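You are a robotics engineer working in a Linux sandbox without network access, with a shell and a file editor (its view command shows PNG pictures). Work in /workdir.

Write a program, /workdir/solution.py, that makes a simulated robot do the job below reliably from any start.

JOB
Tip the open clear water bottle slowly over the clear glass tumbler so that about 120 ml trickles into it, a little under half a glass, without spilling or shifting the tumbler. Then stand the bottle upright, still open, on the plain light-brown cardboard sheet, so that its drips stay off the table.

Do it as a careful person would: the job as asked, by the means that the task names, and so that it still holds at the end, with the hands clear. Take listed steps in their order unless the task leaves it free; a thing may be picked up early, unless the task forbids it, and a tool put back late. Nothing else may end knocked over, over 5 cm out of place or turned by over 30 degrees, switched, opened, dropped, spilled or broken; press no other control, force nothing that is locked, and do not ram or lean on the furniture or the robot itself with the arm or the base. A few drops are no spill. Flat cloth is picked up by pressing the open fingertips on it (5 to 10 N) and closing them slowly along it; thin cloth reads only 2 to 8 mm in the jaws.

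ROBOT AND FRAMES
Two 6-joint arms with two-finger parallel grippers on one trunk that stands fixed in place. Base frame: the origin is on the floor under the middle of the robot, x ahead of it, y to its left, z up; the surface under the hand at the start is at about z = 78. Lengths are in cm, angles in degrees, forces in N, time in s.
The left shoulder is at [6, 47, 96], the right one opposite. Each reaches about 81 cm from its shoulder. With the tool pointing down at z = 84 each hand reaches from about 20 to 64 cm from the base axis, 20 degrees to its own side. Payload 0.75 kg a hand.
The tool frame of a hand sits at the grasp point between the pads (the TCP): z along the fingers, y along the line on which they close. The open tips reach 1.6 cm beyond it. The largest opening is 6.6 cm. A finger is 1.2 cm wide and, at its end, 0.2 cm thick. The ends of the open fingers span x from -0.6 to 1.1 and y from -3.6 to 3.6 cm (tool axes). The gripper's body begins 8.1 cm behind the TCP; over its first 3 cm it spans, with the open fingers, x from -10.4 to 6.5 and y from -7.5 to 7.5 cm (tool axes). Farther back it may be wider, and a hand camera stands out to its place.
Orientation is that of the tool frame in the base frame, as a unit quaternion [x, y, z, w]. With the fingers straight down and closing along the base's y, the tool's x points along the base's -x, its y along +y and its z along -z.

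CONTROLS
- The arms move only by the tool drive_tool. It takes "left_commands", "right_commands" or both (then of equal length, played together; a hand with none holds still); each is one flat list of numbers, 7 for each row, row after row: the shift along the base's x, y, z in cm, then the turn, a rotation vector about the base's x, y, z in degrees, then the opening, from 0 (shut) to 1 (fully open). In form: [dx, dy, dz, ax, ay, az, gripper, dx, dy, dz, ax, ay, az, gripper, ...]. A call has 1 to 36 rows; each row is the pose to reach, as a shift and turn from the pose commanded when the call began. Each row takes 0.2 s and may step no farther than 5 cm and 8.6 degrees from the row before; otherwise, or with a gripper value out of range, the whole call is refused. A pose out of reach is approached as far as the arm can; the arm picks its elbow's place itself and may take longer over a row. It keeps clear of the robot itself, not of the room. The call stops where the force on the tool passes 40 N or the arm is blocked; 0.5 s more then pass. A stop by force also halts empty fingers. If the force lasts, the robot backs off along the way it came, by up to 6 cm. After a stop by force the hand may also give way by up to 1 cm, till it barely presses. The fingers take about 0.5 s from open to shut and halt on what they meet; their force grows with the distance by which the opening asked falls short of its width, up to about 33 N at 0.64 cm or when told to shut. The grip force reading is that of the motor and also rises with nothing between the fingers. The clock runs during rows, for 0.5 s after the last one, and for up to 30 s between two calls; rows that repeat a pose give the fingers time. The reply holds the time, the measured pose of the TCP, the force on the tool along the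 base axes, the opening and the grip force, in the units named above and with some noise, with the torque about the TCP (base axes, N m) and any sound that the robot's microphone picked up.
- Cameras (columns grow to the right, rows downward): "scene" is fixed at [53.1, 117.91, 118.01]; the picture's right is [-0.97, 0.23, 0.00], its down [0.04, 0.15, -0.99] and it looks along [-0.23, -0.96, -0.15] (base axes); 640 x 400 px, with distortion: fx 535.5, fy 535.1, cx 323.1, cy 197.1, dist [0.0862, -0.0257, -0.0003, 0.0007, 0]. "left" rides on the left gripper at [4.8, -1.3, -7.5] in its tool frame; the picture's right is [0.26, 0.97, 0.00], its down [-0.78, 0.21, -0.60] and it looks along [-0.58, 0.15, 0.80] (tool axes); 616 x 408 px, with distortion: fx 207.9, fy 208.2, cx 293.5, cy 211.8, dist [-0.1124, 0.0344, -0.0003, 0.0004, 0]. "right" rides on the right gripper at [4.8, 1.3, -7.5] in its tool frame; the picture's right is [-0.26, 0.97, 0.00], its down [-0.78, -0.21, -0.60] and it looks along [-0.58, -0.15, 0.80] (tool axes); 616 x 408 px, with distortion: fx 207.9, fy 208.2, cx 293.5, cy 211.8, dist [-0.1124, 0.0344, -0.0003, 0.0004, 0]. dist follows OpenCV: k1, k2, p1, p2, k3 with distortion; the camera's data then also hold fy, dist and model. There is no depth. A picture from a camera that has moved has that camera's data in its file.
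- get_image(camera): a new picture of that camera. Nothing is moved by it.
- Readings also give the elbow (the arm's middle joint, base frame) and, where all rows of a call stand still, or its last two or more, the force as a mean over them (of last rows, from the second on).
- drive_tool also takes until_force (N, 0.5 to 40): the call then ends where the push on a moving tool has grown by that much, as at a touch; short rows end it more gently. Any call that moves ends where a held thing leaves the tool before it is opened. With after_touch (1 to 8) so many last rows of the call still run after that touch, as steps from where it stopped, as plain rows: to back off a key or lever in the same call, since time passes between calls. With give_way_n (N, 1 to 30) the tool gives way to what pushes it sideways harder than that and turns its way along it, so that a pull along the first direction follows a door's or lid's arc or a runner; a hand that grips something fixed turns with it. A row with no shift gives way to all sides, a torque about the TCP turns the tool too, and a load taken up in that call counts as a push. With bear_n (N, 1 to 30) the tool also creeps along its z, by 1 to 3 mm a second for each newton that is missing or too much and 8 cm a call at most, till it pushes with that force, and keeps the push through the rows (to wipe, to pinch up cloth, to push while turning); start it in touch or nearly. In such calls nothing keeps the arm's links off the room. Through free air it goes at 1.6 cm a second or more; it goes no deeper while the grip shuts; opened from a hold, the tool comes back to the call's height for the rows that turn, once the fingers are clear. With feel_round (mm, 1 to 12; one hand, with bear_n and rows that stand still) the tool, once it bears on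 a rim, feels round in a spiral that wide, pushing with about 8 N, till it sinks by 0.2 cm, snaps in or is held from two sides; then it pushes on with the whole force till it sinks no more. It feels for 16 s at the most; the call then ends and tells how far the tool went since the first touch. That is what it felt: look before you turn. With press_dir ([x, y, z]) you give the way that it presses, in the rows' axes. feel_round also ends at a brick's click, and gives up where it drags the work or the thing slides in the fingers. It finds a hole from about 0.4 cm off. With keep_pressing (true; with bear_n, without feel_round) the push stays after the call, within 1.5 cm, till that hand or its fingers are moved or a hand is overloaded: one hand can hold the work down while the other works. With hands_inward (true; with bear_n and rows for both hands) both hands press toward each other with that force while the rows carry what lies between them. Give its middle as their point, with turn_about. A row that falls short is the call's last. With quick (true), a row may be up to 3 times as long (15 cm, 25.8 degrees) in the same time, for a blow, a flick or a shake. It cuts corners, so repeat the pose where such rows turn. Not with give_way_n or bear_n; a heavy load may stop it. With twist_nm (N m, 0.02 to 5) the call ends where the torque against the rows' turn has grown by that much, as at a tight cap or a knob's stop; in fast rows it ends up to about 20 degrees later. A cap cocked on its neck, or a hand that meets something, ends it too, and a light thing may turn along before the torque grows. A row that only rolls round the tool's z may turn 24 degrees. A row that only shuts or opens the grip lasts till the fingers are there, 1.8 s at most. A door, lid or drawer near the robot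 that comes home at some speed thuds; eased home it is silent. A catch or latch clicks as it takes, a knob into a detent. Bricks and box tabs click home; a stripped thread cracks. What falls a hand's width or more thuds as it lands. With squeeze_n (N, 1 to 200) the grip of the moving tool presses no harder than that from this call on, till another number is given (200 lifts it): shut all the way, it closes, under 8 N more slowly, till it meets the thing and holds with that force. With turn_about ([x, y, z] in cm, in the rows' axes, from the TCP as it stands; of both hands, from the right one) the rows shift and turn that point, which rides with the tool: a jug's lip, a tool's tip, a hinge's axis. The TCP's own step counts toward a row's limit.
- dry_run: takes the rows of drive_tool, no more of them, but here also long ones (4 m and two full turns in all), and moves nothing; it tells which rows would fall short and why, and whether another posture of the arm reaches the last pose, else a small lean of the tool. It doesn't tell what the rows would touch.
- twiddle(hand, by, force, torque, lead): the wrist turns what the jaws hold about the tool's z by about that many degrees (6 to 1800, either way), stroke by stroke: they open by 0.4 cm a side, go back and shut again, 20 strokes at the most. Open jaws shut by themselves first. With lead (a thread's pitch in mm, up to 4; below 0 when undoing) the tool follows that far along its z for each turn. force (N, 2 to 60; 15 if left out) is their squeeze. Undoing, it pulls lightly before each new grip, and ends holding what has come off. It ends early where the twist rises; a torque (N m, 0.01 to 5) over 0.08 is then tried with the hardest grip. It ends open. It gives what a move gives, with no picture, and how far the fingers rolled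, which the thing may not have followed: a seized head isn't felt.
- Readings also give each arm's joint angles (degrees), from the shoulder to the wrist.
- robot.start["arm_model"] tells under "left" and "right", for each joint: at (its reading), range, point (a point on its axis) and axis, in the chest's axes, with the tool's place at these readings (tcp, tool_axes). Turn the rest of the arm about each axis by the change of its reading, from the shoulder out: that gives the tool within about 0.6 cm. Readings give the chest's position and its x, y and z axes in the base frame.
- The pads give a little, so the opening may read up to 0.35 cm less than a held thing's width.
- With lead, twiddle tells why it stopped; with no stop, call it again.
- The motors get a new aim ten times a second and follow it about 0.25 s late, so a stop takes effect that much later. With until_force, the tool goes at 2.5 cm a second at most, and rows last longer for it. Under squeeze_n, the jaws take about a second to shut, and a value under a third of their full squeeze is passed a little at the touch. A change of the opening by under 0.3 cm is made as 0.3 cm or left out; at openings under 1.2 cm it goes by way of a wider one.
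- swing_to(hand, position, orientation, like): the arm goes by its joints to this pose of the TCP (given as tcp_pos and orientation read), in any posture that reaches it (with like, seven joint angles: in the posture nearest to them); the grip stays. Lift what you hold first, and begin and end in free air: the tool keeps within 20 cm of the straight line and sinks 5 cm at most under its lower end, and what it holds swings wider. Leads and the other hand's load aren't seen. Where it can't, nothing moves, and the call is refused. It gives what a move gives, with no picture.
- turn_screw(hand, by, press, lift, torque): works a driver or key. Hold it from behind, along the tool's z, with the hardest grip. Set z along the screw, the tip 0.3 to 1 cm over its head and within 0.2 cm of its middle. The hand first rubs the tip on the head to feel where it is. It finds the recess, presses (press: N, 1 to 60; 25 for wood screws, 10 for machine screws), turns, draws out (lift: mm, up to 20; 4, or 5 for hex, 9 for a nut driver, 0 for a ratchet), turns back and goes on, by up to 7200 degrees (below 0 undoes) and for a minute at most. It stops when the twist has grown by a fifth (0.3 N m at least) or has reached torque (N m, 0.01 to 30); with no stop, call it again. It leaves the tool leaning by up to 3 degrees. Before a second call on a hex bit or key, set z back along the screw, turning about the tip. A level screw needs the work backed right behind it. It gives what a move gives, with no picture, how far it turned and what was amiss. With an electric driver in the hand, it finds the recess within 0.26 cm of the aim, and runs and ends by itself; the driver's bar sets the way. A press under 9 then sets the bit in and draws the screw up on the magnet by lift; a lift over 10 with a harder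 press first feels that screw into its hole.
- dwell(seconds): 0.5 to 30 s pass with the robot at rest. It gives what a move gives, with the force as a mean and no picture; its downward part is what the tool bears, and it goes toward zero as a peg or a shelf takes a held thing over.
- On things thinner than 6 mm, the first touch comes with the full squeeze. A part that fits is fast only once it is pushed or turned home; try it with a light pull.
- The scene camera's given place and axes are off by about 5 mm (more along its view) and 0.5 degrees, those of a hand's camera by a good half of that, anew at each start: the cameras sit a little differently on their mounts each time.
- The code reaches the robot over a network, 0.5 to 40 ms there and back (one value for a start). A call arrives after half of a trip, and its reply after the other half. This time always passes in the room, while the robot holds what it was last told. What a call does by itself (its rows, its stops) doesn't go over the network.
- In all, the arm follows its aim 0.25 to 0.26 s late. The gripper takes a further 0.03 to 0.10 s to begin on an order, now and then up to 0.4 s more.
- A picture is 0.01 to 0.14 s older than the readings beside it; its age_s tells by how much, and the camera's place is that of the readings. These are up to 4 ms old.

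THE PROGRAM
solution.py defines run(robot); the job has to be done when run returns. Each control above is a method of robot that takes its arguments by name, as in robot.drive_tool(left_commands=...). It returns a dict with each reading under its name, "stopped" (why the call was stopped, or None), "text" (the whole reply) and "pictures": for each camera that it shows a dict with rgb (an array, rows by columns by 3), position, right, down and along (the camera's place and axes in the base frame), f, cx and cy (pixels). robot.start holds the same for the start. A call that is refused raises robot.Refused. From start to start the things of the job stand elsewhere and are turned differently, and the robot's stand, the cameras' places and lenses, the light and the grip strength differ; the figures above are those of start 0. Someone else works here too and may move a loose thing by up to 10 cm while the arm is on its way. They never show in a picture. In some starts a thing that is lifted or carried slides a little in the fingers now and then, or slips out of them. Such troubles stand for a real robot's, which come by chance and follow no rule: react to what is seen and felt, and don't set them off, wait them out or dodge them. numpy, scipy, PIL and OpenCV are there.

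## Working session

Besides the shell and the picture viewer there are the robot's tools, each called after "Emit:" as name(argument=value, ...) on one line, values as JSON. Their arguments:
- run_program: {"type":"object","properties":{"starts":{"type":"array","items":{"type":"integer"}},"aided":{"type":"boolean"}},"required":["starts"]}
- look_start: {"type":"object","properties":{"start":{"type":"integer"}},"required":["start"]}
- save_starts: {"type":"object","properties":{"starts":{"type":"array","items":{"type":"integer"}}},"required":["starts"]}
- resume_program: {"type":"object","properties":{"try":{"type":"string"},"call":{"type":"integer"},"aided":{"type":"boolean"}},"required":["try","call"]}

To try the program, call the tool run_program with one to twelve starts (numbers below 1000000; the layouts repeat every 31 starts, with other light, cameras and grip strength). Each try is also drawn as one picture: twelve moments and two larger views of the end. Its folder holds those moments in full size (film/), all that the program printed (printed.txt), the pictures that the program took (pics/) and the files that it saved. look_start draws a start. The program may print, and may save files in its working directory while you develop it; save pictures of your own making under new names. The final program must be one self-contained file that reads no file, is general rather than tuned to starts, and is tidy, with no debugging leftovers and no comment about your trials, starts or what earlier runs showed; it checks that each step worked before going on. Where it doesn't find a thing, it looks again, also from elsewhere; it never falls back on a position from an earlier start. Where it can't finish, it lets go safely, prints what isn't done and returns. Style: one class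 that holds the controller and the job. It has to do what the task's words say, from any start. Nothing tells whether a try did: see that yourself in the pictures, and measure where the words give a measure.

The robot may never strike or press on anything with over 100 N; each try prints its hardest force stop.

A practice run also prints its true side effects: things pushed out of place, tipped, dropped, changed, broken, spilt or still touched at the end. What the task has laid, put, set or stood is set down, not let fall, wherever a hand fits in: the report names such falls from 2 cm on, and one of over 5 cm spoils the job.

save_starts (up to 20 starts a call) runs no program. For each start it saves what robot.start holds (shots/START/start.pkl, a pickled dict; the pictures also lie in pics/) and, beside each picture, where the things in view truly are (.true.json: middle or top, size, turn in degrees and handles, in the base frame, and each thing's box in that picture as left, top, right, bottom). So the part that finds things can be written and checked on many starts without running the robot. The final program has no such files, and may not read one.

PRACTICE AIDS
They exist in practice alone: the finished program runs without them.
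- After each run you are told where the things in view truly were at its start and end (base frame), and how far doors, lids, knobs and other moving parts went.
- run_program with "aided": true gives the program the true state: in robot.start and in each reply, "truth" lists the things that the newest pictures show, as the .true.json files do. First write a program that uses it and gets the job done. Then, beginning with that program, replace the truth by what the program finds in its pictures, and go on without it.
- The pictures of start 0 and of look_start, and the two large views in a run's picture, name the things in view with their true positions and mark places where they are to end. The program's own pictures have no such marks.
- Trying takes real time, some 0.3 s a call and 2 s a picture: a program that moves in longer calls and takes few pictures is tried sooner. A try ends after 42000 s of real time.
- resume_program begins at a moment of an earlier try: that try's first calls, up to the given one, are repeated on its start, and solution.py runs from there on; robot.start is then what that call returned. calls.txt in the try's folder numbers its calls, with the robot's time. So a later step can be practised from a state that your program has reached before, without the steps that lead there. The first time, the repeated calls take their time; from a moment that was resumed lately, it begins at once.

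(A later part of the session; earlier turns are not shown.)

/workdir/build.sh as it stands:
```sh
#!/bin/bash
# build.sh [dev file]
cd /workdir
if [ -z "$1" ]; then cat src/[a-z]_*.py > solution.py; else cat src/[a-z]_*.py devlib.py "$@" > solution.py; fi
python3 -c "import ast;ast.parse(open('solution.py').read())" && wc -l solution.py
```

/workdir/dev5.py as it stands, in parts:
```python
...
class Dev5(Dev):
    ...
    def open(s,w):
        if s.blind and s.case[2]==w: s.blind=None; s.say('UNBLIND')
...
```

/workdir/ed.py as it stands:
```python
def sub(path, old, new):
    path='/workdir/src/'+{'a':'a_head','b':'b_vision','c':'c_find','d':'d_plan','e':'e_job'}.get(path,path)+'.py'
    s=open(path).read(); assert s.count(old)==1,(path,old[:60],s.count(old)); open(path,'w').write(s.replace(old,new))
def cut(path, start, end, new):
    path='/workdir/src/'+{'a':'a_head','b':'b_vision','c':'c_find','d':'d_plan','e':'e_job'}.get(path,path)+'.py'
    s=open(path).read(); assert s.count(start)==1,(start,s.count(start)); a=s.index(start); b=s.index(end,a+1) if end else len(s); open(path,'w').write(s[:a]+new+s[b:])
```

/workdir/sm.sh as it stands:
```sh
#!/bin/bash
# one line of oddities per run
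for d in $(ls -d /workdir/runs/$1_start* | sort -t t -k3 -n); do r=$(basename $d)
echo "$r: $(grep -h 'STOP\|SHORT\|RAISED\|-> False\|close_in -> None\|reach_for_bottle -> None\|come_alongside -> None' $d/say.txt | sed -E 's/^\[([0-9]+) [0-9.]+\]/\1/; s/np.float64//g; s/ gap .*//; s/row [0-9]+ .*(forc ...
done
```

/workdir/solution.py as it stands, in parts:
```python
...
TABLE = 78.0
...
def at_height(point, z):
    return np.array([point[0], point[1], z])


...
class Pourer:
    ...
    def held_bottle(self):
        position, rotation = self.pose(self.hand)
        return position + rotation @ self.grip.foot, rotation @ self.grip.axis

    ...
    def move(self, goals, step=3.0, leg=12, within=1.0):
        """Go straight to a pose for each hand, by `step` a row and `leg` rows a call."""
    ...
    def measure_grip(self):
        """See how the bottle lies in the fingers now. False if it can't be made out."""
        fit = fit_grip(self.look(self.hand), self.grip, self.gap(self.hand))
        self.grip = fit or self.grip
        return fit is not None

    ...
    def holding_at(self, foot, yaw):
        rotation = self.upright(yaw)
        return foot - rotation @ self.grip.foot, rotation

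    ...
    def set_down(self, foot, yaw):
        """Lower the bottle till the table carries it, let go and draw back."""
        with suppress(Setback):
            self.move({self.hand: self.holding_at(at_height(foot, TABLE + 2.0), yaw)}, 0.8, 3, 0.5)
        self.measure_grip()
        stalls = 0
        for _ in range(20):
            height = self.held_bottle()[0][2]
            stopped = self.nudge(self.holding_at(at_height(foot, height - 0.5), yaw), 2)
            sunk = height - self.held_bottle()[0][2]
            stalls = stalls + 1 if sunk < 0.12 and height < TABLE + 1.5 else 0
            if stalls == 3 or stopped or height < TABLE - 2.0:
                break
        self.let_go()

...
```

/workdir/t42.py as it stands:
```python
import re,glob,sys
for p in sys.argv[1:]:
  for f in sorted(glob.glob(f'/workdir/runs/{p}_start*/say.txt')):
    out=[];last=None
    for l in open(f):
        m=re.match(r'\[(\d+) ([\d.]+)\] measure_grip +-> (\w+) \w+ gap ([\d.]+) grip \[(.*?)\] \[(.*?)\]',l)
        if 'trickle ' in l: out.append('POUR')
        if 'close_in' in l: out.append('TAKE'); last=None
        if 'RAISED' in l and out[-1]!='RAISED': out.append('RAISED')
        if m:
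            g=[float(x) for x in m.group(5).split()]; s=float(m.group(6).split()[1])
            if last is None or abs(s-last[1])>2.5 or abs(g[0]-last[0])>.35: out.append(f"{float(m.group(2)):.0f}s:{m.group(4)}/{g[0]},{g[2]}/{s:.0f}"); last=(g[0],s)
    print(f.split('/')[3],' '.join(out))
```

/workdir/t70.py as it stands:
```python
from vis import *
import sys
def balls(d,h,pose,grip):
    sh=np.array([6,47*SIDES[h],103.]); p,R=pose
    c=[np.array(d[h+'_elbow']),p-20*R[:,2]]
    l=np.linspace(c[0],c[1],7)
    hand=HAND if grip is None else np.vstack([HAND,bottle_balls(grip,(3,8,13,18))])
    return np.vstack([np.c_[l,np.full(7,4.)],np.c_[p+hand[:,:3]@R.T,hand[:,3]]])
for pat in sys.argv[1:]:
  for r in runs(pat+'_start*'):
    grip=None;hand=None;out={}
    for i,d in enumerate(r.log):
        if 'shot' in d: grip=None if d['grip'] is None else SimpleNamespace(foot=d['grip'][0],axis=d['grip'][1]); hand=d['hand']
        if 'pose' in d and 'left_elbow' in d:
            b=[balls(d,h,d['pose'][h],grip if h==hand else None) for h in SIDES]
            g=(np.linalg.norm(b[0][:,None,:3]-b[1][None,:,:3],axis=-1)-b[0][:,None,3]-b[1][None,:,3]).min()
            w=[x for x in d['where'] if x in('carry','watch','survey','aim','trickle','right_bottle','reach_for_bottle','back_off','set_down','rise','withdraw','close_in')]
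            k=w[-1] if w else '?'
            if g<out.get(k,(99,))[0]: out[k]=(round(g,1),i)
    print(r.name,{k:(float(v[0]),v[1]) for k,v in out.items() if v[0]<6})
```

Emit:
run_program(starts=[94,155,159,175,176,177,179,180,181,182,183,185], aided=true)

```text
start 94: the program ran to its end; ended at 350 s after 422 calls; force stops 0; side effects: none; picture: runs/029_start94/film.png
truly, at the start (base frame, cm): water bottle middle [50.2, -1.0, 88.6], turned -68.0 degrees; tumbler middle [51.6, 15.2, 82.6], turned 117.0 degrees; packing board middle [42.9, -23.6, 78.1], turned -68.0 degrees
truly, at the end (base frame, cm): water bottle middle [41.2, -19.9, 88.9], turned -107.0 degrees; tumbler middle [51.6, 15.2, 82.6], turned 117.0 degrees; packing board middle [42.9, -23.6, 78.1], turned -68.0 degrees; kitchen scale tare button middle [59.4, -32.5, 79.9], slid to -0.0 (shut 0.0, open 0.2)
truly, parts that move: kitchen scale tare button slides from 0 (shut) to 2 (open) mm: -0 at the start, -0 to -0 on the way, -0 at the end; middle table drawer slides from 0 (shut) to 330 (open) mm: 0 at the start, 0 to 0 on the way, 0 at the end; poetry book cover turns from 0 (shut) to 180 (open) degrees: -0 at the start, -0 to -0 on the way, -0 at the end; left table drawer slides from 0 (shut) to 330 (open) mm: 0 at the start, 0 to 0 on the way, 0 at the end; spray bottle trigger turns from 0 (shut) to 20 (open) degrees: -0 at the start, -0 to -0 on the way, -0 at the end; desk fan vanes turns from 0 (shut) to 180 (open) degrees: -0 at the start, -0 to -0 on the way, -0 at the end; desk fan speed dial turns from 0 (shut) to 120 (open) degrees: 0 at the start, 0 to 0 on the way, 0 at the end
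Starting anew: pretended slide.
trickle True 118 ml; Poured about 118 ml; the bottle stands on the sheet.
left t 349.8 calls 423 stops 0

start 155: the program ran to its end; ended at 314 s after 364 calls; force stops 0; side effects: none; picture: runs/029_start155/film.png
truly, at the start (base frame, cm): water bottle middle [46.4, 10.1, 88.6], turned -161.0 degrees; tumbler middle [34.4, 26.2, 82.6], turned 167.0 degrees; packing board middle [36.0, -23.8, 78.1], turned -129.0 degrees; kitchen scale tare button middle [54.4, -22.5, 79.9], slid to -0.0 (shut 0.0, open 0.2); poetry book cover middle [63.0, 41.7, 81.1], turned to -0.0 degrees (shut 0.0, open 180.0); lid middle [63.0, 5.0, 78.6], turned -90.0 degrees; book middle [63.0, 41.2, 79.5], turned -90.0 degrees
truly, at the end (base frame, cm): water bottle middle [35.7, -21.5, 88.9], turned 146.0 degrees; tumbler middle [34.4, 26.2, 82.6], turned 167.0 degrees; packing board middle [36.0, -23.8, 78.1], turned -129.0 degrees; kitchen scale tare button middle [54.4, -22.5, 79.9], slid to -0.0 (shut 0.0, open 0.2)
truly, parts that move: kitchen scale tare button slides from 0 (shut) to 2 (open) mm: -0 at the start, -0 to -0 on the way, -0 at the end; poetry book cover turns from 0 (shut) to 180 (open) degrees: -0 at the start, -0 to -0 on the way, -0 at the end; middle table drawer slides from 0 (shut) to 330 (open) mm: 0 at the start, 0 to 0 on the way, 0 at the end; left table drawer slides from 0 (shut) to 330 (open) mm: 0 at the start, 0 to 0 on the way, 0 at the end; spray bottle trigger turns from 0 (shut) to 20 (open) degrees: -0 at the start, -0 to -0 on the way, -0 at the end; right table drawer slides from 0 (shut) to 330 (open) mm: 0 at the start, 0 to 0 on the way, 0 at the end; history book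 cover turns from 0 (shut) to 180 (open) degrees: -0 at the start, -0 to -0 on the way, -0 at the end
Starting anew: pretended slide.
trickle True 116 ml; Poured about 116 ml; the bottle stands on the sheet.
left t 313.6 calls 365 stops 0

start 159: the program ran to its end; ended at 492 s after 558 calls; force stops 0; side effects: none; picture: runs/029_start159/film.png
truly, at the start (base frame, cm): water bottle middle [31.0, 2.3, 88.6], turned -110.0 degrees; tumbler middle [53.0, 9.1, 82.6], turned -8.0 degrees; packing board middle [34.8, -25.2, 78.1], turned 138.0 degrees; kitchen scale middle [63.0, -22.0, 78.9], turned -90.0 degrees; index card middle [55.5, -40.0, 78.0], turned -85.0 degrees
truly, at the end (base frame, cm): water bottle middle [31.1, -22.5, 88.9], turned -55.0 degrees; tumbler middle [53.0, 9.1, 82.6], turned -8.0 degrees; packing board middle [34.8, -25.2, 78.1], turned 138.0 degrees; kitchen scale tare button middle [54.4, -27.5, 79.9], slid to -0.0 (shut 0.0, open 0.2)
truly, parts that move: poetry book cover turns from 0 (shut) to 180 (open) degrees: -0 at the start, -0 to -0 on the way, -0 at the end; middle table drawer slides from 0 (shut) to 330 (open) mm: 0 at the start, 0 to 0 on the way, 0 at the end; left table drawer slides from 0 (shut) to 330 (open) mm: 0 at the start, 0 to 0 on the way, 0 at the end; spray bottle trigger turns from 0 (shut) to 20 (open) degrees: -0 at the start, -0 to -0 on the way, -0 at the end; kitchen scale tare button slides from 0 (shut) to 2 (open) mm: -0 at the start, -0 to -0 on the way, -0 at the end; desk fan speed dial turns from 0 (shut) to 120 (open) degrees: 0 at the start, 0 to 0 on the way, 0 at the end; desk fan vanes turns from 0 (shut) to 180 (open) degrees: -0 at the start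, -0 to -0 on the way, -0 at the end; right table drawer slides from 0 (shut) to 330 (open) mm: 0 at the start, 0 to 0 on the way, 0 at the end
Starting anew: pretended slide.
Starting anew: the bottle could not be lifted.
Starting anew: the bottle has slid in the fingers.
trickle True 114 ml; Poured about 114 ml; the bottle stands on the sheet.
left t 491.8 calls 559 stops 1

start 175: the program ran to its end; ended at 267 s after 307 calls; force stops 0; side effects: none; picture: runs/029_start175/film.png
truly, at the start (base frame, cm): water bottle middle [42.0, 2.3, 88.6], turned 162.0 degrees; tumbler middle [30.0, 6.3, 82.6], turned 66.0 degrees; packing board middle [32.5, -29.8, 78.1], turned 121.0 degrees; kitchen scale tare button middle [49.4, -27.5, 79.9], slid to -0.0 (shut 0.0, open 0.2); kitchen scale middle [58.0, -22.0, 78.9], turned -90.0 degrees; index card middle [50.5, -40.0, 78.0], turned -85.0 degrees; lid middle [58.0, 0.0, 78.6], turned -90.0 degrees; index card middle [60.5, -39.5, 78.0], turned -93.0 degrees; spray bottle trigger middle [76.7, -11.6, 100.5], turned to -0.0 degrees (shut 0.0, open 20.0)
truly, at the end (base frame, cm): water bottle middle [32.8, -29.6, 88.9], turned 119.0 degrees; tumbler middle [30.0, 6.3, 82.6], turned 66.0 degrees; packing board middle [32.5, -29.8, 78.1], turned 121.0 degrees; kitchen scale tare button middle [49.4, -27.5, 79.9], slid to -0.0 (shut 0.0, open 0.2); index card middle [50.5, -40.0, 78.0], turned -85.0 degrees
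truly, parts that move: kitchen scale tare button slides from 0 (shut) to 2 (open) mm: -0 at the start, -0 to -0 on the way, -0 at the end; spray bottle trigger turns from 0 (shut) to 20 (open) degrees: -0 at the start, -0 to -0 on the way, -0 at the end; poetry book cover turns from 0 (shut) to 180 (open) degrees: -0 at the start, -0 to -0 on the way, -0 at the end; middle table drawer slides from 0 (shut) to 330 (open) mm: 0 at the start, 0 to 0 on the way, 0 at the end; history book cover turns from 0 (shut) to 180 (open) degrees: -0 at the start, -0 to -0 on the way, -0 at the end; right table drawer slides from 0 (shut) to 330 (open) mm: 0 at the start, 0 to 0 on the way, 0 at the end
Starting anew: pretended slide.
trickle True 118 ml; Poured about 118 ml; the bottle stands on the sheet.
right t 267.5 calls 308 stops 0

start 176: the program ran to its end; ended at 309 s after 380 calls; force stops 0; side effects: none; picture: runs/029_start176/film.png
truly, at the start (base frame, cm): water bottle middle [35.4, 8.4, 88.6], turned 67.0 degrees; tumbler middle [49.8, 12.2, 82.6], turned -23.0 degrees; packing board middle [41.9, -24.2, 78.1], turned -51.0 degrees; kitchen scale tare button middle [59.4, -27.5, 79.9], slid to -0.0 (shut 0.0, open 0.2)
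truly, at the end (base frame, cm): water bottle middle [38.7, -21.3, 88.9], turned 45.0 degrees; tumbler middle [49.8, 12.2, 82.6], turned -23.0 degrees; packing board middle [41.9, -24.2, 78.1], turned -51.0 degrees; kitchen scale tare button middle [59.4, -27.5, 79.9], slid to -0.0 (shut 0.0, open 0.2)
truly, parts that move: kitchen scale tare button slides from 0 (shut) to 2 (open) mm: -0 at the start, -0 to -0 on the way, -0 at the end; poetry book cover turns from 0 (shut) to 180 (open) degrees: -0 at the start, -0 to -0 on the way, -0 at the end; left table drawer slides from 0 (shut) to 330 (open) mm: 0 at the start, 0 to 0 on the way, 0 at the end; middle table drawer slides from 0 (shut) to 330 (open) mm: 0 at the start, 0 to 0 on the way, 0 at the end; desk fan speed dial turns from 0 (shut) to 120 (open) degrees: 0 at the start, 0 to 0 on the way, 0 at the end; right table drawer slides from 0 (shut) to 330 (open) mm: 0 at the start, 0 to 0 on the way, 0 at the end
Starting anew: pretended slide.
trickle True 118 ml; Poured about 118 ml; the bottle stands on the sheet.
left t 308.6 calls 381 stops 0

start 177: the program ran to its end; ended at 280 s after 332 calls; force stops 0; side effects: none; picture: runs/029_start177/film.png
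truly, at the start (base frame, cm): water bottle middle [49.9, 4.0, 88.6], turned 108.0 degrees; tumbler middle [33.0, 7.7, 82.6], turned -149.0 degrees; packing board middle [34.0, -21.0, 78.1], turned 170.0 degrees; kitchen scale tare button middle [54.4, -27.5, 79.9], slid to -0.0 (shut 0.0, open 0.2); kitchen scale middle [63.0, -22.0, 78.9], turned -90.0 degrees; index card middle [55.5, -40.0, 78.0], turned -85.0 degrees
truly, at the end (base frame, cm): water bottle middle [36.5, -21.6, 88.9], turned 115.0 degrees; tumbler middle [33.0, 7.7, 82.6], turned -149.0 degrees; packing board middle [34.0, -21.0, 78.1], turned 170.0 degrees; index card middle [55.5, -40.0, 78.0], turned -85.0 degrees; kitchen scale middle [63.0, -22.0, 78.9], turned -90.0 degrees
truly, parts that move: kitchen scale tare button slides from 0 (shut) to 2 (open) mm: -0 at the start, -0 to -0 on the way, -0 at the end; poetry book cover turns from 0 (shut) to 180 (open) degrees: -0 at the start, -0 to -0 on the way, -0 at the end; middle table drawer slides from 0 (shut) to 330 (open) mm: 0 at the start, 0 to 0 on the way, 0 at the end; left table drawer slides from 0 (shut) to 330 (open) mm: 0 at the start, 0 to 0 on the way, 0 at the end; spray bottle trigger turns from 0 (shut) to 20 (open) degrees: -0 at the start, -0 to -0 on the way, -0 at the end; desk fan speed dial turns from 0 (shut) to 120 (open) degrees: 0 at the start, 0 to 0 on the way, 0 at the end; right table drawer slides from 0 (shut) to 330 (open) mm: 0 at the start, 0 to 0 on the way, 0 at the end; history book cover turns from 0 (shut) to 180 (open) degrees: -0 at the start, -0 to -0 on the way, -0 at the end
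Starting anew: pretended slide.
trickle True 120 ml; Poured about 120 ml; the bottle stands on the sheet.
right t 280.2 calls 333 stops 0

start 179: the program ran to its end; ended at 272 s after 327 calls; force stops 0; side effects: none; picture: runs/029_start179/film.png
truly, at the start (base frame, cm): water bottle middle [33.4, 12.6, 88.6], turned 37.0 degrees; tumbler middle [50.1, 9.9, 82.6], turned -29.0 degrees; packing board middle [36.6, -14.2, 78.1], turned -142.0 degrees; kitchen scale tare button middle [54.4, -22.5, 79.9], slid to -0.0 (shut 0.0, open 0.2)
truly, at the end (base frame, cm): water bottle middle [36.7, -14.4, 88.9], turned 54.0 degrees; tumbler middle [50.1, 9.9, 82.6], turned -29.0 degrees; packing board middle [36.6, -14.2, 78.1], turned -142.0 degrees; kitchen scale tare button middle [54.4, -22.5, 79.9], slid to -0.0 (shut 0.0, open 0.2); index card middle [55.5, -35.0, 78.0], turned -85.0 degrees; kitchen scale middle [63.0, -17.0, 78.9], turned -90.0 degrees
truly, parts that move: kitchen scale tare button slides from 0 (shut) to 2 (open) mm: -0 at the start, -0 to -0 on the way, -0 at the end; middle table drawer slides from 0 (shut) to 330 (open) mm: 0 at the start, 0 to 0 on the way, 0 at the end; poetry book cover turns from 0 (shut) to 180 (open) degrees: -0 at the start, -0 to -0 on the way, -0 at the end; left table drawer slides from 0 (shut) to 330 (open) mm: 0 at the start, 0 to 0 on the way, 0 at the end; spray bottle trigger turns from 0 (shut) to 20 (open) degrees: -0 at the start, -0 to -0 on the way, -0 at the end; desk fan speed dial turns from 0 (shut) to 120 (open) degrees: 0 at the start, 0 to 0 on the way, 0 at the end; ink pad lid turns from 0 (shut) to 180 (open) degrees: 180 at the start, 180 to 180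 on the way, 180 at the end; right table drawer slides from 0 (shut) to 330 (open) mm: 0 at the start, 0 to 0 on the way, 0 at the end
Starting anew: pretended slide.
trickle True 118 ml; Poured about 118 ml; the bottle stands on the sheet.
right t 272.1 calls 328 stops 0

start 180: the program ran to its end; ended at 283 s after 338 calls; force stops 0; side effects: none; picture: runs/029_start180/film.png
truly, at the start (base frame, cm): water bottle middle [49.1, 0.4, 88.6], turned -50.0 degrees; tumbler middle [27.8, 14.5, 82.6], turned -54.0 degrees; packing board middle [34.0, -11.0, 78.1], turned -92.0 degrees; kitchen scale tare button middle [49.4, -27.5, 79.9], slid to -0.0 (shut 0.0, open 0.2); poetry book cover middle [58.0, 36.7, 81.1], turned to -0.0 degrees (shut 0.0, open 180.0); book middle [58.0, 36.2, 79.5], turned -90.0 degrees; lid middle [58.0, 0.0, 78.6], turned -90.0 degrees
truly, at the end (base frame, cm): water bottle middle [33.7, -11.2, 88.9], turned -16.0 degrees; tumbler middle [27.8, 14.5, 82.6], turned -54.0 degrees; packing board middle [34.0, -11.0, 78.1], turned -92.0 degrees; kitchen scale tare button middle [49.4, -27.5, 79.9], slid to -0.0 (shut 0.0, open 0.2); index card middle [50.5, -40.0, 78.0], turned -85.0 degrees; lid middle [58.0, 0.0, 78.6], turned -90.0 degrees
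truly, parts that move: kitchen scale tare button slides from 0 (shut) to 2 (open) mm: -0 at the start, -0 to -0 on the way, -0 at the end; poetry book cover turns from 0 (shut) to 180 (open) degrees: -0 at the start, -0 to -0 on the way, -0 at the end; spray bottle trigger turns from 0 (shut) to 20 (open) degrees: -0 at the start, -0 to -0 on the way, -0 at the end; middle table drawer slides from 0 (shut) to 330 (open) mm: 0 at the start, 0 to 0 on the way, 0 at the end; left table drawer slides from 0 (shut) to 330 (open) mm: 0 at the start, 0 to 0 on the way, 0 at the end; desk fan speed dial turns from 0 (shut) to 120 (open) degrees: 0 at the start, 0 to 0 on the way, 0 at the end
Starting anew: pretended slide.
trickle True 120 ml; Poured about 120 ml; the bottle stands on the sheet.
left t 283.1 calls 339 stops 0

start 181: the program ran to its end; ended at 362 s after 440 calls; force stops 0; side effects: none; picture: runs/029_start181/film.png
truly, at the start (base frame, cm): water bottle middle [34.9, 10.3, 88.6], turned 61.0 degrees; tumbler middle [41.1, 25.7, 82.6], turned 75.0 degrees; packing board middle [42.5, -22.2, 78.1], turned -81.0 degrees; kitchen scale tare button middle [59.4, -22.5, 79.9], slid to -0.0 (shut 0.0, open 0.2)
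truly, at the end (base frame, cm): water bottle middle [42.0, -17.6, 88.9], turned -19.0 degrees; tumbler middle [41.1, 25.7, 82.6], turned 75.0 degrees; packing board middle [42.5, -22.2, 78.1], turned -81.0 degrees; kitchen scale tare button middle [59.4, -22.5, 79.9], slid to -0.0 (shut 0.0, open 0.2); kitchen scale middle [68.0, -17.0, 78.9], turned -90.0 degrees; middle table drawer middle [49.8, -2.5, 65.7], slid to 0.0 (shut 0.0, open 33.0); index card middle [60.5, -35.0, 78.0], turned -85.0 degrees; lid middle [68.0, 5.0, 78.6], turned -90.0 degrees
truly, parts that move: kitchen scale tare button slides from 0 (shut) to 2 (open) mm: -0 at the start, -0 to -0 on the way, -0 at the end; middle table drawer slides from 0 (shut) to 330 (open) mm: 0 at the start, 0 to 0 on the way, 0 at the end; poetry book cover turns from 0 (shut) to 180 (open) degrees: -0 at the start, -0 to -0 on the way, -0 at the end; left table drawer slides from 0 (shut) to 330 (open) mm: 0 at the start, 0 to 0 on the way, 0 at the end; right table drawer slides from 0 (shut) to 330 (open) mm: 0 at the start, 0 to 0 on the way, 0 at the end; history book cover turns from 0 (shut) to 180 (open) degrees: -0 at the start, -0 to -0 on the way, -0 at the end
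Starting anew: pretended slide.
trickle True 116 ml; Poured about 116 ml; the bottle stands on the sheet.
left t 362.1 calls 441 stops 0

start 182: the program ran to its end; ended at 278 s after 321 calls; force stops 0; side effects: none; picture: runs/029_start182/film.png
truly, at the start (base frame, cm): water bottle middle [46.0, -12.1, 88.6], turned -12.0 degrees; tumbler middle [52.7, 5.1, 82.6], turned 73.0 degrees; packing board middle [33.4, -33.0, 78.1], turned -81.0 degrees; kitchen scale tare button middle [54.4, -32.5, 79.9], slid to -0.0 (shut 0.0, open 0.2)
truly, at the end (base frame, cm): water bottle middle [33.4, -30.3, 88.9], turned 22.0 degrees; tumbler middle [52.7, 5.1, 82.6], turned 73.0 degrees; packing board middle [33.4, -33.0, 78.1], turned -81.0 degrees; kitchen scale tare button middle [54.4, -32.5, 79.9], slid to -0.0 (shut 0.0, open 0.2); index card middle [55.5, -45.0, 78.0], turned -85.0 degrees
truly, parts that move: kitchen scale tare button slides from 0 (shut) to 2 (open) mm: -0 at the start, -0 to -0 on the way, -0 at the end; middle table drawer slides from 0 (shut) to 330 (open) mm: 0 at the start, 0 to 0 on the way, 0 at the end; spray bottle trigger turns from 0 (shut) to 20 (open) degrees: -0 at the start, -0 to -0 on the way, -0 at the end; poetry book cover turns from 0 (shut) to 180 (open) degrees: -0 at the start, -0 to -0 on the way, -0 at the end; desk fan speed dial turns from 0 (shut) to 120 (open) degrees: 0 at the start, 0 to 0 on the way, 0 at the end; desk fan vanes turns from 0 (shut) to 180 (open) degrees: -0 at the start, -0 to -0 on the way, -0 at the end; ink pad lid turns from 0 (shut) to 180 (open) degrees: 180 at the start, 180 to 180 on the way, 180 at the end; right table drawer slides from 0 (shut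) to 330 (open) mm: 0 at the start, 0 to 0 on the way, 0 at the end
Starting anew: pretended slide.
trickle True 122 ml; Poured about 122 ml; the bottle stands on the sheet.
right t 277.7 calls 322 stops 0

start 183: the program ran to its end; ended at 272 s after 307 calls; force stops 0; side effects: none; picture: runs/029_start183/film.png
truly, at the start (base frame, cm): water bottle middle [55.3, -5.6, 88.6], turned -23.0 degrees; tumbler middle [52.2, 6.9, 82.6], turned -76.0 degrees; packing board middle [40.5, -20.0, 78.1], turned 78.0 degrees; kitchen scale tare button middle [54.4, -27.5, 79.9], slid to -0.0 (shut 0.0, open 0.2); index card middle [55.5, -40.0, 78.0], turned -85.0 degrees; kitchen scale middle [63.0, -22.0, 78.9], turned -90.0 degrees
truly, at the end (base frame, cm): water bottle middle [40.1, -19.8, 88.9], turned -73.0 degrees; tumbler middle [52.2, 6.9, 82.6], turned -76.0 degrees; packing board middle [40.5, -20.0, 78.1], turned 78.0 degrees; kitchen scale tare button middle [54.4, -27.5, 79.9], slid to -0.0 (shut 0.0, open 0.2)
truly, parts that move: kitchen scale tare button slides from 0 (shut) to 2 (open) mm: -0 at the start, -0 to -0 on the way, -0 at the end; poetry book cover turns from 0 (shut) to 180 (open) degrees: -0 at the start, -0 to -0 on the way, -0 at the end; spray bottle trigger turns from 0 (shut) to 20 (open) degrees: -0 at the start, -0 to -0 on the way, -0 at the end; middle table drawer slides from 0 (shut) to 330 (open) mm: 0 at the start, 0 to 0 on the way, 0 at the end; ink pad lid turns from 0 (shut) to 180 (open) degrees: 180 at the start, 180 to 180 on the way, 180 at the end; desk fan speed dial turns from 0 (shut) to 120 (open) degrees: 0 at the start, 0 to 0 on the way, 0 at the end; desk fan vanes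 turns from 0 (shut) to 180 (open) degrees: -0 at the start, -0 to -0 on the way, -0 at the end
Starting anew: pretended slide.
trickle True 120 ml; Poured about 120 ml; the bottle stands on the sheet.
right t 271.8 calls 308 stops 0

start 185: the program ran to its end; ended at 336 s after 417 calls; force stops 0; side effects: none; picture: runs/029_start185/film.png
truly, at the start (base frame, cm): water bottle middle [28.7, -2.0, 88.6], turned 4.0 degrees; tumbler middle [46.7, 17.3, 82.6], turned 154.0 degrees; packing board middle [35.3, -28.6, 78.1], turned 96.0 degrees; kitchen scale tare button middle [54.4, -27.5, 79.9], slid to -0.0 (shut 0.0, open 0.2)
truly, at the end (base frame, cm): water bottle middle [34.1, -22.3, 88.9], turned 26.0 degrees; tumbler middle [46.7, 17.3, 82.6], turned 154.0 degrees; packing board middle [35.3, -28.6, 78.1], turned 96.0 degrees; kitchen scale tare button middle [54.4, -27.5, 79.9], slid to -0.0 (shut 0.0, open 0.2)
truly, parts that move: kitchen scale tare button slides from 0 (shut) to 2 (open) mm: -0 at the start, -0 to -0 on the way, -0 at the end; middle table drawer slides from 0 (shut) to 330 (open) mm: 0 at the start, 0 to 0 on the way, 0 at the end; poetry book cover turns from 0 (shut) to 180 (open) degrees: -0 at the start, -0 to -0 on the way, -0 at the end; left table drawer slides from 0 (shut) to 330 (open) mm: 0 at the start, 0 to 0 on the way, 0 at the end; desk fan speed dial turns from 0 (shut) to 120 (open) degrees: 0 at the start, 0 to 0 on the way, 0 at the end; spray bottle trigger turns from 0 (shut) to 20 (open) degrees: -0 at the start, -0 to -0 on the way, -0 at the end
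Starting anew: pretended slide.
trickle True 124 ml; Poured about 124 ml; the bottle stands on the sheet.
left t 336.0 calls 418 stops 0
```

```bash
cd /workdir && ./build.sh && ./sm.sh 029 14 && python3 t70.py 029 && python3 t42.py 029 | cut -c1-260 | grep -v 'TAKE [^ ]* RAISED TAKE [^ ]* POUR$'
```

```text
1604 solution.py
029_start94: 48 glimpse tumbler False left;83 aim RAISED Setback pretended slide;83 pour RAISED Setback pretended slide;196 glimpse tumbler False left;
029_start155: 39 glimpse tumbler False left;68 aim RAISED Setback pretended slide;68 pour RAISED Setback pretended slide;160 glimpse tumbler False left;
029_start159: 74 aim RAISED Setback pretended slide;74 pour RAISED Setback pretended slide;167 lift RAISED Setback the bottle could not be li;167 take_bottle RAISED Setback the bottle could no;170 STOP left stopped in row 4 left hand the held ;172 set_down RAISED Setback the bottle has left th;251 come_alongside RAISED Setback the bottle has s;251 pour RAISED Setback the bottle has slid in the;
029_start175: 61 aim RAISED Setback pretended slide;61 pour RAISED Setback pretended slide;
029_start176: 81 aim RAISED Setback pretended slide;81 pour RAISED Setback pretended slide;
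029_start177: 67 aim RAISED Setback pretended slide;67 pour RAISED Setback pretended slide;293 glimpse sheet False right;
029_start179: 67 aim RAISED Setback pretended slide;67 pour RAISED Setback pretended slide;
029_start180: 60 aim RAISED Setback pretended slide;60 pour RAISED Setback pretended slide;
029_start181: 80 aim RAISED Setback pretended slide;80 pour RAISED Setback pretended slide;216 aim False left;403 SHORT left 2.1 carry;440 SHORT left 9.7 rise;
029_start182: 56 aim RAISED Setback pretended slide;56 pour RAISED Setback pretended slide;
029_start183: 65 aim RAISED Setback pretended slide;65 pour RAISED Setback pretended slide;
029_start185: 81 aim RAISED Setback pretended slide;81 pour RAISED Setback pretended slide;
029_start94 {'rise': (2.4, 1), 'carry': (3.8, 199)}
029_start155 {}
029_start159 {}
029_start175 {}
029_start176 {}
029_start177 {}
029_start179 {}
029_start180 {}
029_start181 {'rise': (5.2, 2)}
029_start182 {}
029_start183 {}
029_start185 {'rise': (4.7, 2)}
029_start159 TAKE 33s:5.58/-0.2,0.0/0 44s:5.54/0.2,0.1/-3 54s:5.54/0.6,0.2/-5 RAISED TAKE 161s:5.58/-0.3,0.4/0 167s:5.58/3.2,1.3/2 RAISED 167s:5.58/4.2,2.2/-8 171s:3.94/5.6,2.9/-12 RAISED TAKE 220s:5.64/-0.3,0.4/-0 235s:5.54/0.2,0.4/-4 240s:5.54/0.9,0.5/-7 245
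029_start175 TAKE 42s:5.58/-0.1,0.1/0 RAISED TAKE 136s:5.58/-0.0,0.0/-0 POUR 216s:5.54/-0.0,-0.1/-3
029_start176 TAKE 42s:5.7/-0.1,0.2/0 52s:5.61/0.1,0.0/-3 RAISED TAKE 163s:5.65/-0.1,0.1/1 POUR 260s:5.61/-0.1,0.1/-2 277s:5.5/0.3,-0.3/-4
029_start179 TAKE 30s:5.57/-0.2,0.1/1 RAISED TAKE 146s:5.58/-0.1,0.2/1 156s:5.57/-0.1,0.2/-2 POUR
029_start181 TAKE 32s:5.62/-0.1,0.2/-0 37s:5.59/0.0,0.1/-4 50s:5.59/0.3,0.1/-8 73s:5.61/0.6,0.2/-12 RAISED 92s:5.59/0.9,0.3/-15 TAKE 164s:5.5/-0.2,-0.1/-0 187s:5.35/0.5,-0.5/-3 POUR 305s:5.33/1.0,-0.5/-6
029_start182 TAKE 31s:5.61/-0.1,0.2/0 RAISED TAKE 137s:5.68/0.0,0.2/0 POUR 242s:5.64/0.0,0.2/-3
029_start185 TAKE 32s:5.55/-0.1,0.2/0 RAISED TAKE 166s:5.52/-0.1,0.2/1 170s:5.49/-0.1,0.1/-2 POUR
029_start94 TAKE 41s:5.59/-0.2,0.1/0 46s:5.57/2.0,0.7/-1 85s:5.52/3.3,1.1/-5 RAISED TAKE 190s:5.54/-0.2,0.2/0 221s:5.5/0.3,0.3/-4 POUR
```

```bash
cd /workdir && awk '/pretended/{f=1} f' runs/029_start159/say.txt | grep -v '  tilt' | cut -c1-200 | head -62
```

```text
[74 71.3] aim RAISED Setback pretended slide
[74 71.3] pour RAISED Setback pretended slide
[85 87.2] measure_grip  -> True left gap 5.54 grip [0.6 0.2 0.1] [-0. -5.  0.] mid [62.7 16.1 93.5] tilt 0.0 q 0.47 TRUE [62.6, 16.3, 93.5] 1
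[87 89.0] measure_grip  -> True left gap 5.54 grip [0.6 0.1 0.1] [-0. -5.  0.] mid [60.5 20.  93.3] tilt 0.1 q 0.48 TRUE [60.5, 20.3, 93.3] 1
[91 91.9] measure_grip  -> True left gap 5.54 grip [0.6 0.2 0.2] [-0. -5.  0.] mid [54.1 21.8 93.4] tilt 0.0 q 0.48 TRUE [54.1, 22.1, 93.4] 1
[94 93.5] measure_grip  -> True left gap 5.54 grip [0.6 0.1 0.1] [-0. -5.  0.] mid [49.5 22.2 93.7] tilt 0.0 q 0.47 TRUE [49.5, 22.5, 93.7] 1
[98 96.5] measure_grip  -> True left gap 5.54 grip [0.6 0.1 0.2] [-0. -5.  0.] mid [43.9 17.2 93.2] tilt 0.0 q 0.49 TRUE [43.9, 17.6, 93.2] 1
[102 99.2] measure_grip  -> True left gap 5.54 grip [0.5 0.2 0.2] [-0. -5.  0.] mid [39.5 12.2 93.4] tilt 0.0 q 0.49 TRUE [39.5, 12.5, 93.4] 0
[106 102.1] measure_grip  -> True left gap 5.54 grip [0.5 0.2 0.2] [-0. -5.  0.] mid [35.3  6.9 93.4] tilt 0.0 q 0.50 TRUE [35.3, 7.3, 93.3] 1
[110 104.8] measure_grip  -> True left gap 5.54 grip [0.5 0.1 0.2] [-0. -5.  0.] mid [30.9  2.  93.1] tilt 0.0 q 0.49 TRUE [31.1, 2.4, 93.0] 1
[111 104.8] carry  -> True left
[114 107.3] measure_grip  -> True left gap 5.54 grip [0.6 0.1 0.1] [-0. -5.  0.] mid [31.   1.8 90.9] tilt 0.0 q 0.48 TRUE [31.1, 2.2, 90.8] 1
[122 115.6] set_fingers  -> None left
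[130 124.4] back_off  -> None left
[130 124.4] set_down  -> None left
[130 124.4] put_away  -> None left
[139 137.1] survey  -> None left b[-0.12 -0.02] t[-0.18 -0.13] s[-0.21 -0.  ]
[148 151.8] reach_for_bottle  -> -90.78071025200765 left
[159 159.7] close_in  -> ok left TRUE [30.7, 2.5, 88.6] 0
[160 161.3] set_fingers  -> None left
[161 161.3] measure_grip  -> True left gap 5.58 grip [-0.3  0.1  0.4] [-0.  0.  0.] mid [30.8  2.2 88.8] tilt 0.6 q 0.39 TRUE [30.8, 2.5, 88.7] 0
[165 164.6] measure_grip  -> True left gap 5.58 grip [-0.3  0.1  0.4] [-0. -1.  0.] mid [30.8  2.4 90.5] tilt 0.7 q 0.39 TRUE [30.9, 2.6, 90.4] 1
[167 166.6] measure_grip  -> True left gap 5.58 grip [3.2 0.1 1.3] [ 0.  2. -1.] mid [30.7  2.1 90.1] tilt 2.9 q 0.22 TRUE [30.8, 2.4, 88.8] 3
[167 166.6] lift RAISED Setback the bottle could not be lifted
[167 166.6] take_bottle RAISED Setback the bottle could not be lifted
[168 166.6] measure_grip  -> True left gap 5.58 grip [ 4.2 -0.   2.2] [ 0. -8. -1.] mid [30.6  1.6 88.9] tilt 8.1 q 0.29 TRUE [30.8, 2.4, 88.8] 3
[170 171.0] STOP ['left'] stopped in row 4 (left hand): the held thing left the tool; the commanded pose is now the measured one
[171 171.0] measure_grip  -> True left gap 3.94 grip [5.6 0.2 2.9] [  0. -12.  -2.] mid [30.5 -0.4 89.9] tilt 5.1 q 0.23 TRUE [30.5, 1.9, 88.7] 1
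[172 172.6] set_down RAISED Setback the bottle has left the fingers
[173 174.2] set_fingers  -> None left
[182 183.9] back_off  -> None left
[182 183.9] put_away  -> None left
[191 195.8] survey  -> None left b[-0.15 -0.02] t[-0.23 -0.12] s[-0.33 -0.  ]
[200 210.2] reach_for_bottle  -> -91.85580976808346 left
[211 218.2] close_in  -> ok left TRUE [30.3, 1.1, 88.7] 0
[212 220.2] set_fingers  -> None left
[213 220.2] measure_grip  -> True left gap 5.64 grip [-0.3  0.2  0.4] [-0. -0.  0.] mid [30.4  0.9 88.7] tilt 0.0 q 0.39 TRUE [30.5, 1.0, 88.7] 0
[217 223.9] measure_grip  -> True left gap 5.61 grip [-0.3  0.2  0.4] [-0. -1.  0.] mid [30.4  1.1 90.3] tilt 0.4 q 0.39 TRUE [30.5, 1.3, 90.2] 1
[219 225.4] measure_grip  -> True left gap 5.61 grip [-0.3  0.2  0.4] [-0. -2.  0.] mid [30.3  1.1 93. ] tilt 0.0 q 0.42 TRUE [30.4, 1.3, 92.9] 1
[219 225.4] lift  -> None left gap 5.61 grip [-0.3  0.2  0.4] [-0. -2.  0.] mid [30.3  1.1 93. ] tilt 0.0
[219 225.4] take_bottle  -> None left
[221 228.7] glimpse ['tumbler'] -> True left
[224 231.5] measure_grip  -> True left gap 5.61 grip [-0.3  0.2  0.5] [-0. -2.  0.] mid [34.4  6.1 93.3] tilt 0.0 q 0.44 TRUE [34.4, 6.3, 93.2] 0
[228 234.8] measure_grip  -> True left gap 5.54 grip [0.2 0.2 0.4] [-0. -4.  1.] mid [38.3 11.3 92.7] tilt 2.4 q 0.47 TRUE [38.3, 11.4, 92.7] 2
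[232 237.5] measure_grip  -> True left gap 5.54 grip [0.5 0.2 0.5] [-0. -6.  1.] mid [42.2 16.  92.7] tilt 1.6 q 0.48 TRUE [42.2, 16.1, 92.7] 2
[236 240.2] measure_grip  -> True left gap 5.54 grip [0.9 0.1 0.5] [ 0. -7. -0.] mid [46.2 20.8 92.8] tilt 1.1 q 0.47 TRUE [46.3, 20.9, 92.8] 1
[240 243.4] measure_grip  -> True left gap 5.54 grip [0.9 0.1 0.5] [-0. -7.  0.] mid [52.2 21.4 93.2] tilt 0.0 q 0.48 TRUE [52.2, 21.5, 93.3] 1
[243 245.0] measure_grip  -> True left gap 5.54 grip [1.5 0.2 0.7] [-0. -9.  0.] mid [56.8 21.9 92.3] tilt 0.9 q 0.47 TRUE [56.8, 22.0, 92.5] 1
[247 247.9] measure_grip  -> True left gap 5.54 grip [1.5 0.2 0.7] [-0. -9.  0.] mid [63.1 17.4 92.8] tilt 0.0 q 0.48 TRUE [63.1, 17.5, 93.0] 1
[248 247.9] carry  -> True left
[251 252.3] come_alongside RAISED Setback the bottle has slid in the fingers
[251 252.3] pour RAISED Setback the bottle has slid in the fingers
[256 259.7] measure_grip  -> True left gap 5.54 grip [1.5 0.2 0.7] [-0. -9.  0.] mid [63.2 17.4 92.8] tilt 0.0 q 0.47 TRUE [63.2, 17.4, 93.0] 1
[259 262.8] measure_grip  -> True left gap 5.54 grip [1.5 0.1 0.7] [-0. -9.  0.] mid [58.2 20.2 93.4] tilt 0.0 q 0.48 TRUE [58.2, 20.2, 93.5] 1
[262 264.3] measure_grip  -> True left gap 5.54 grip [1.5 0.2 0.7] [-0. -9.  0.] mid [54.2 22.3 93.8] tilt 0.7 q 0.47 TRUE [54.3, 22.4, 93.9] 1
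[266 267.2] measure_grip  -> True left gap 5.54 grip [1.5 0.2 0.7] [-0. -9.  0.] mid [47.6 20.4 93.4] tilt 0.0 q 0.48 TRUE [47.7, 20.5, 93.5] 1
[269 268.8] measure_grip  -> True left gap 5.54 grip [1.5 0.1 0.7] [-0. -9.  0.] mid [43.3 18.3 93.4] tilt 0.0 q 0.47 TRUE [43.4, 18.5, 93.5] 0
[273 271.6] measure_grip  -> True left gap 5.54 grip [1.5 0.2 0.7] [-0. -9.  0.] mid [38.3 12.4 93.8] tilt 0.2 q 0.46 TRUE [38.4, 12.5, 93.9] 0
[277 274.4] measure_grip  -> True left gap 5.54 grip [1.5 0.1 0.7] [-0. -9.  0.] mid [34.4  6.7 93.1] tilt 0.0 q 0.49 TRUE [34.5, 6.9, 93.2] 1
[281 277.1] measure_grip  -> True left gap 5.54 grip [1.5 0.2 0.7] [-0. -9.  0.] mid [30.5  1.  93.1] tilt 0.0 q 0.50 TRUE [30.6, 1.2, 93.2] 1
[282 277.1] carry  -> True left
[285 279.6] measure_grip  -> True left gap 5.54 grip [1.5 0.1 0.7] [-0. -9.  0.] mid [30.5  0.9 90.8] tilt 0.0 q 0.49 TRUE [30.6, 1.1, 90.9] 1
```

```bash
cd /workdir && python3 - <<'E'
from ed import *
sub('e','''        with suppress(Setback):
            self.move({self.hand: self.holding_at(at_height(foot, TABLE + 2.0), yaw)}, 0.8, 3, 0.5)
        self.measure_grip()
''','''        height = min(self.held_bottle()[0][2], TABLE + 2.0)
        with suppress(Setback):
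            self.move({self.hand: self.holding_at(at_height(foot, height), yaw)}, 0.8, 3, 0.5)
        self.measure_grip()
''')
E
./build.sh && awk 'length>120' solution.py | wc -l; (python3 -m pyflakes solution.py 2>&1 || true) | head; grep -n -i 'open(\|pickle\|truth\|debug\|start [0-9]\|trial\|imwrite' solution.py; grep -n 'print(' solution.py
python3 - <<'E'
import ast,re,collections
s=open('/workdir/solution.py').read(); t=ast.parse(s)
names=[n.name for n in ast.walk(t) if isinstance(n,(ast.FunctionDef,ast.ClassDef))]+[x.id for n in t.body if isinstance(n,ast.Assign) for x in ast.walk(n.targets[0]) if isinstance(x,ast.Name)]
print('used once:',[n for n in set(names) if len(re.findall(r'\b'+n+r'\b',s))<2])
print('triple blank lines:',len(re.findall(r'\n\n\n\n',s)))
E
rm -rf src_v5; cp -r src src_v5
```

```text
1605 solution.py
0
python3.13: No module named pyflakes
1583:                print(f"Starting anew: {setback}.")
1593:            print(f"Poured about {self.poured():.0f} ml; the bottle stands on the sheet.")
1595:            print(f"Not done: {trouble}. About {self.poured():.0f} ml are in the tumbler, "
1601:            print(f"The hands could not be drawn back: {trouble}")
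used once: []
triple blank lines: 0
```

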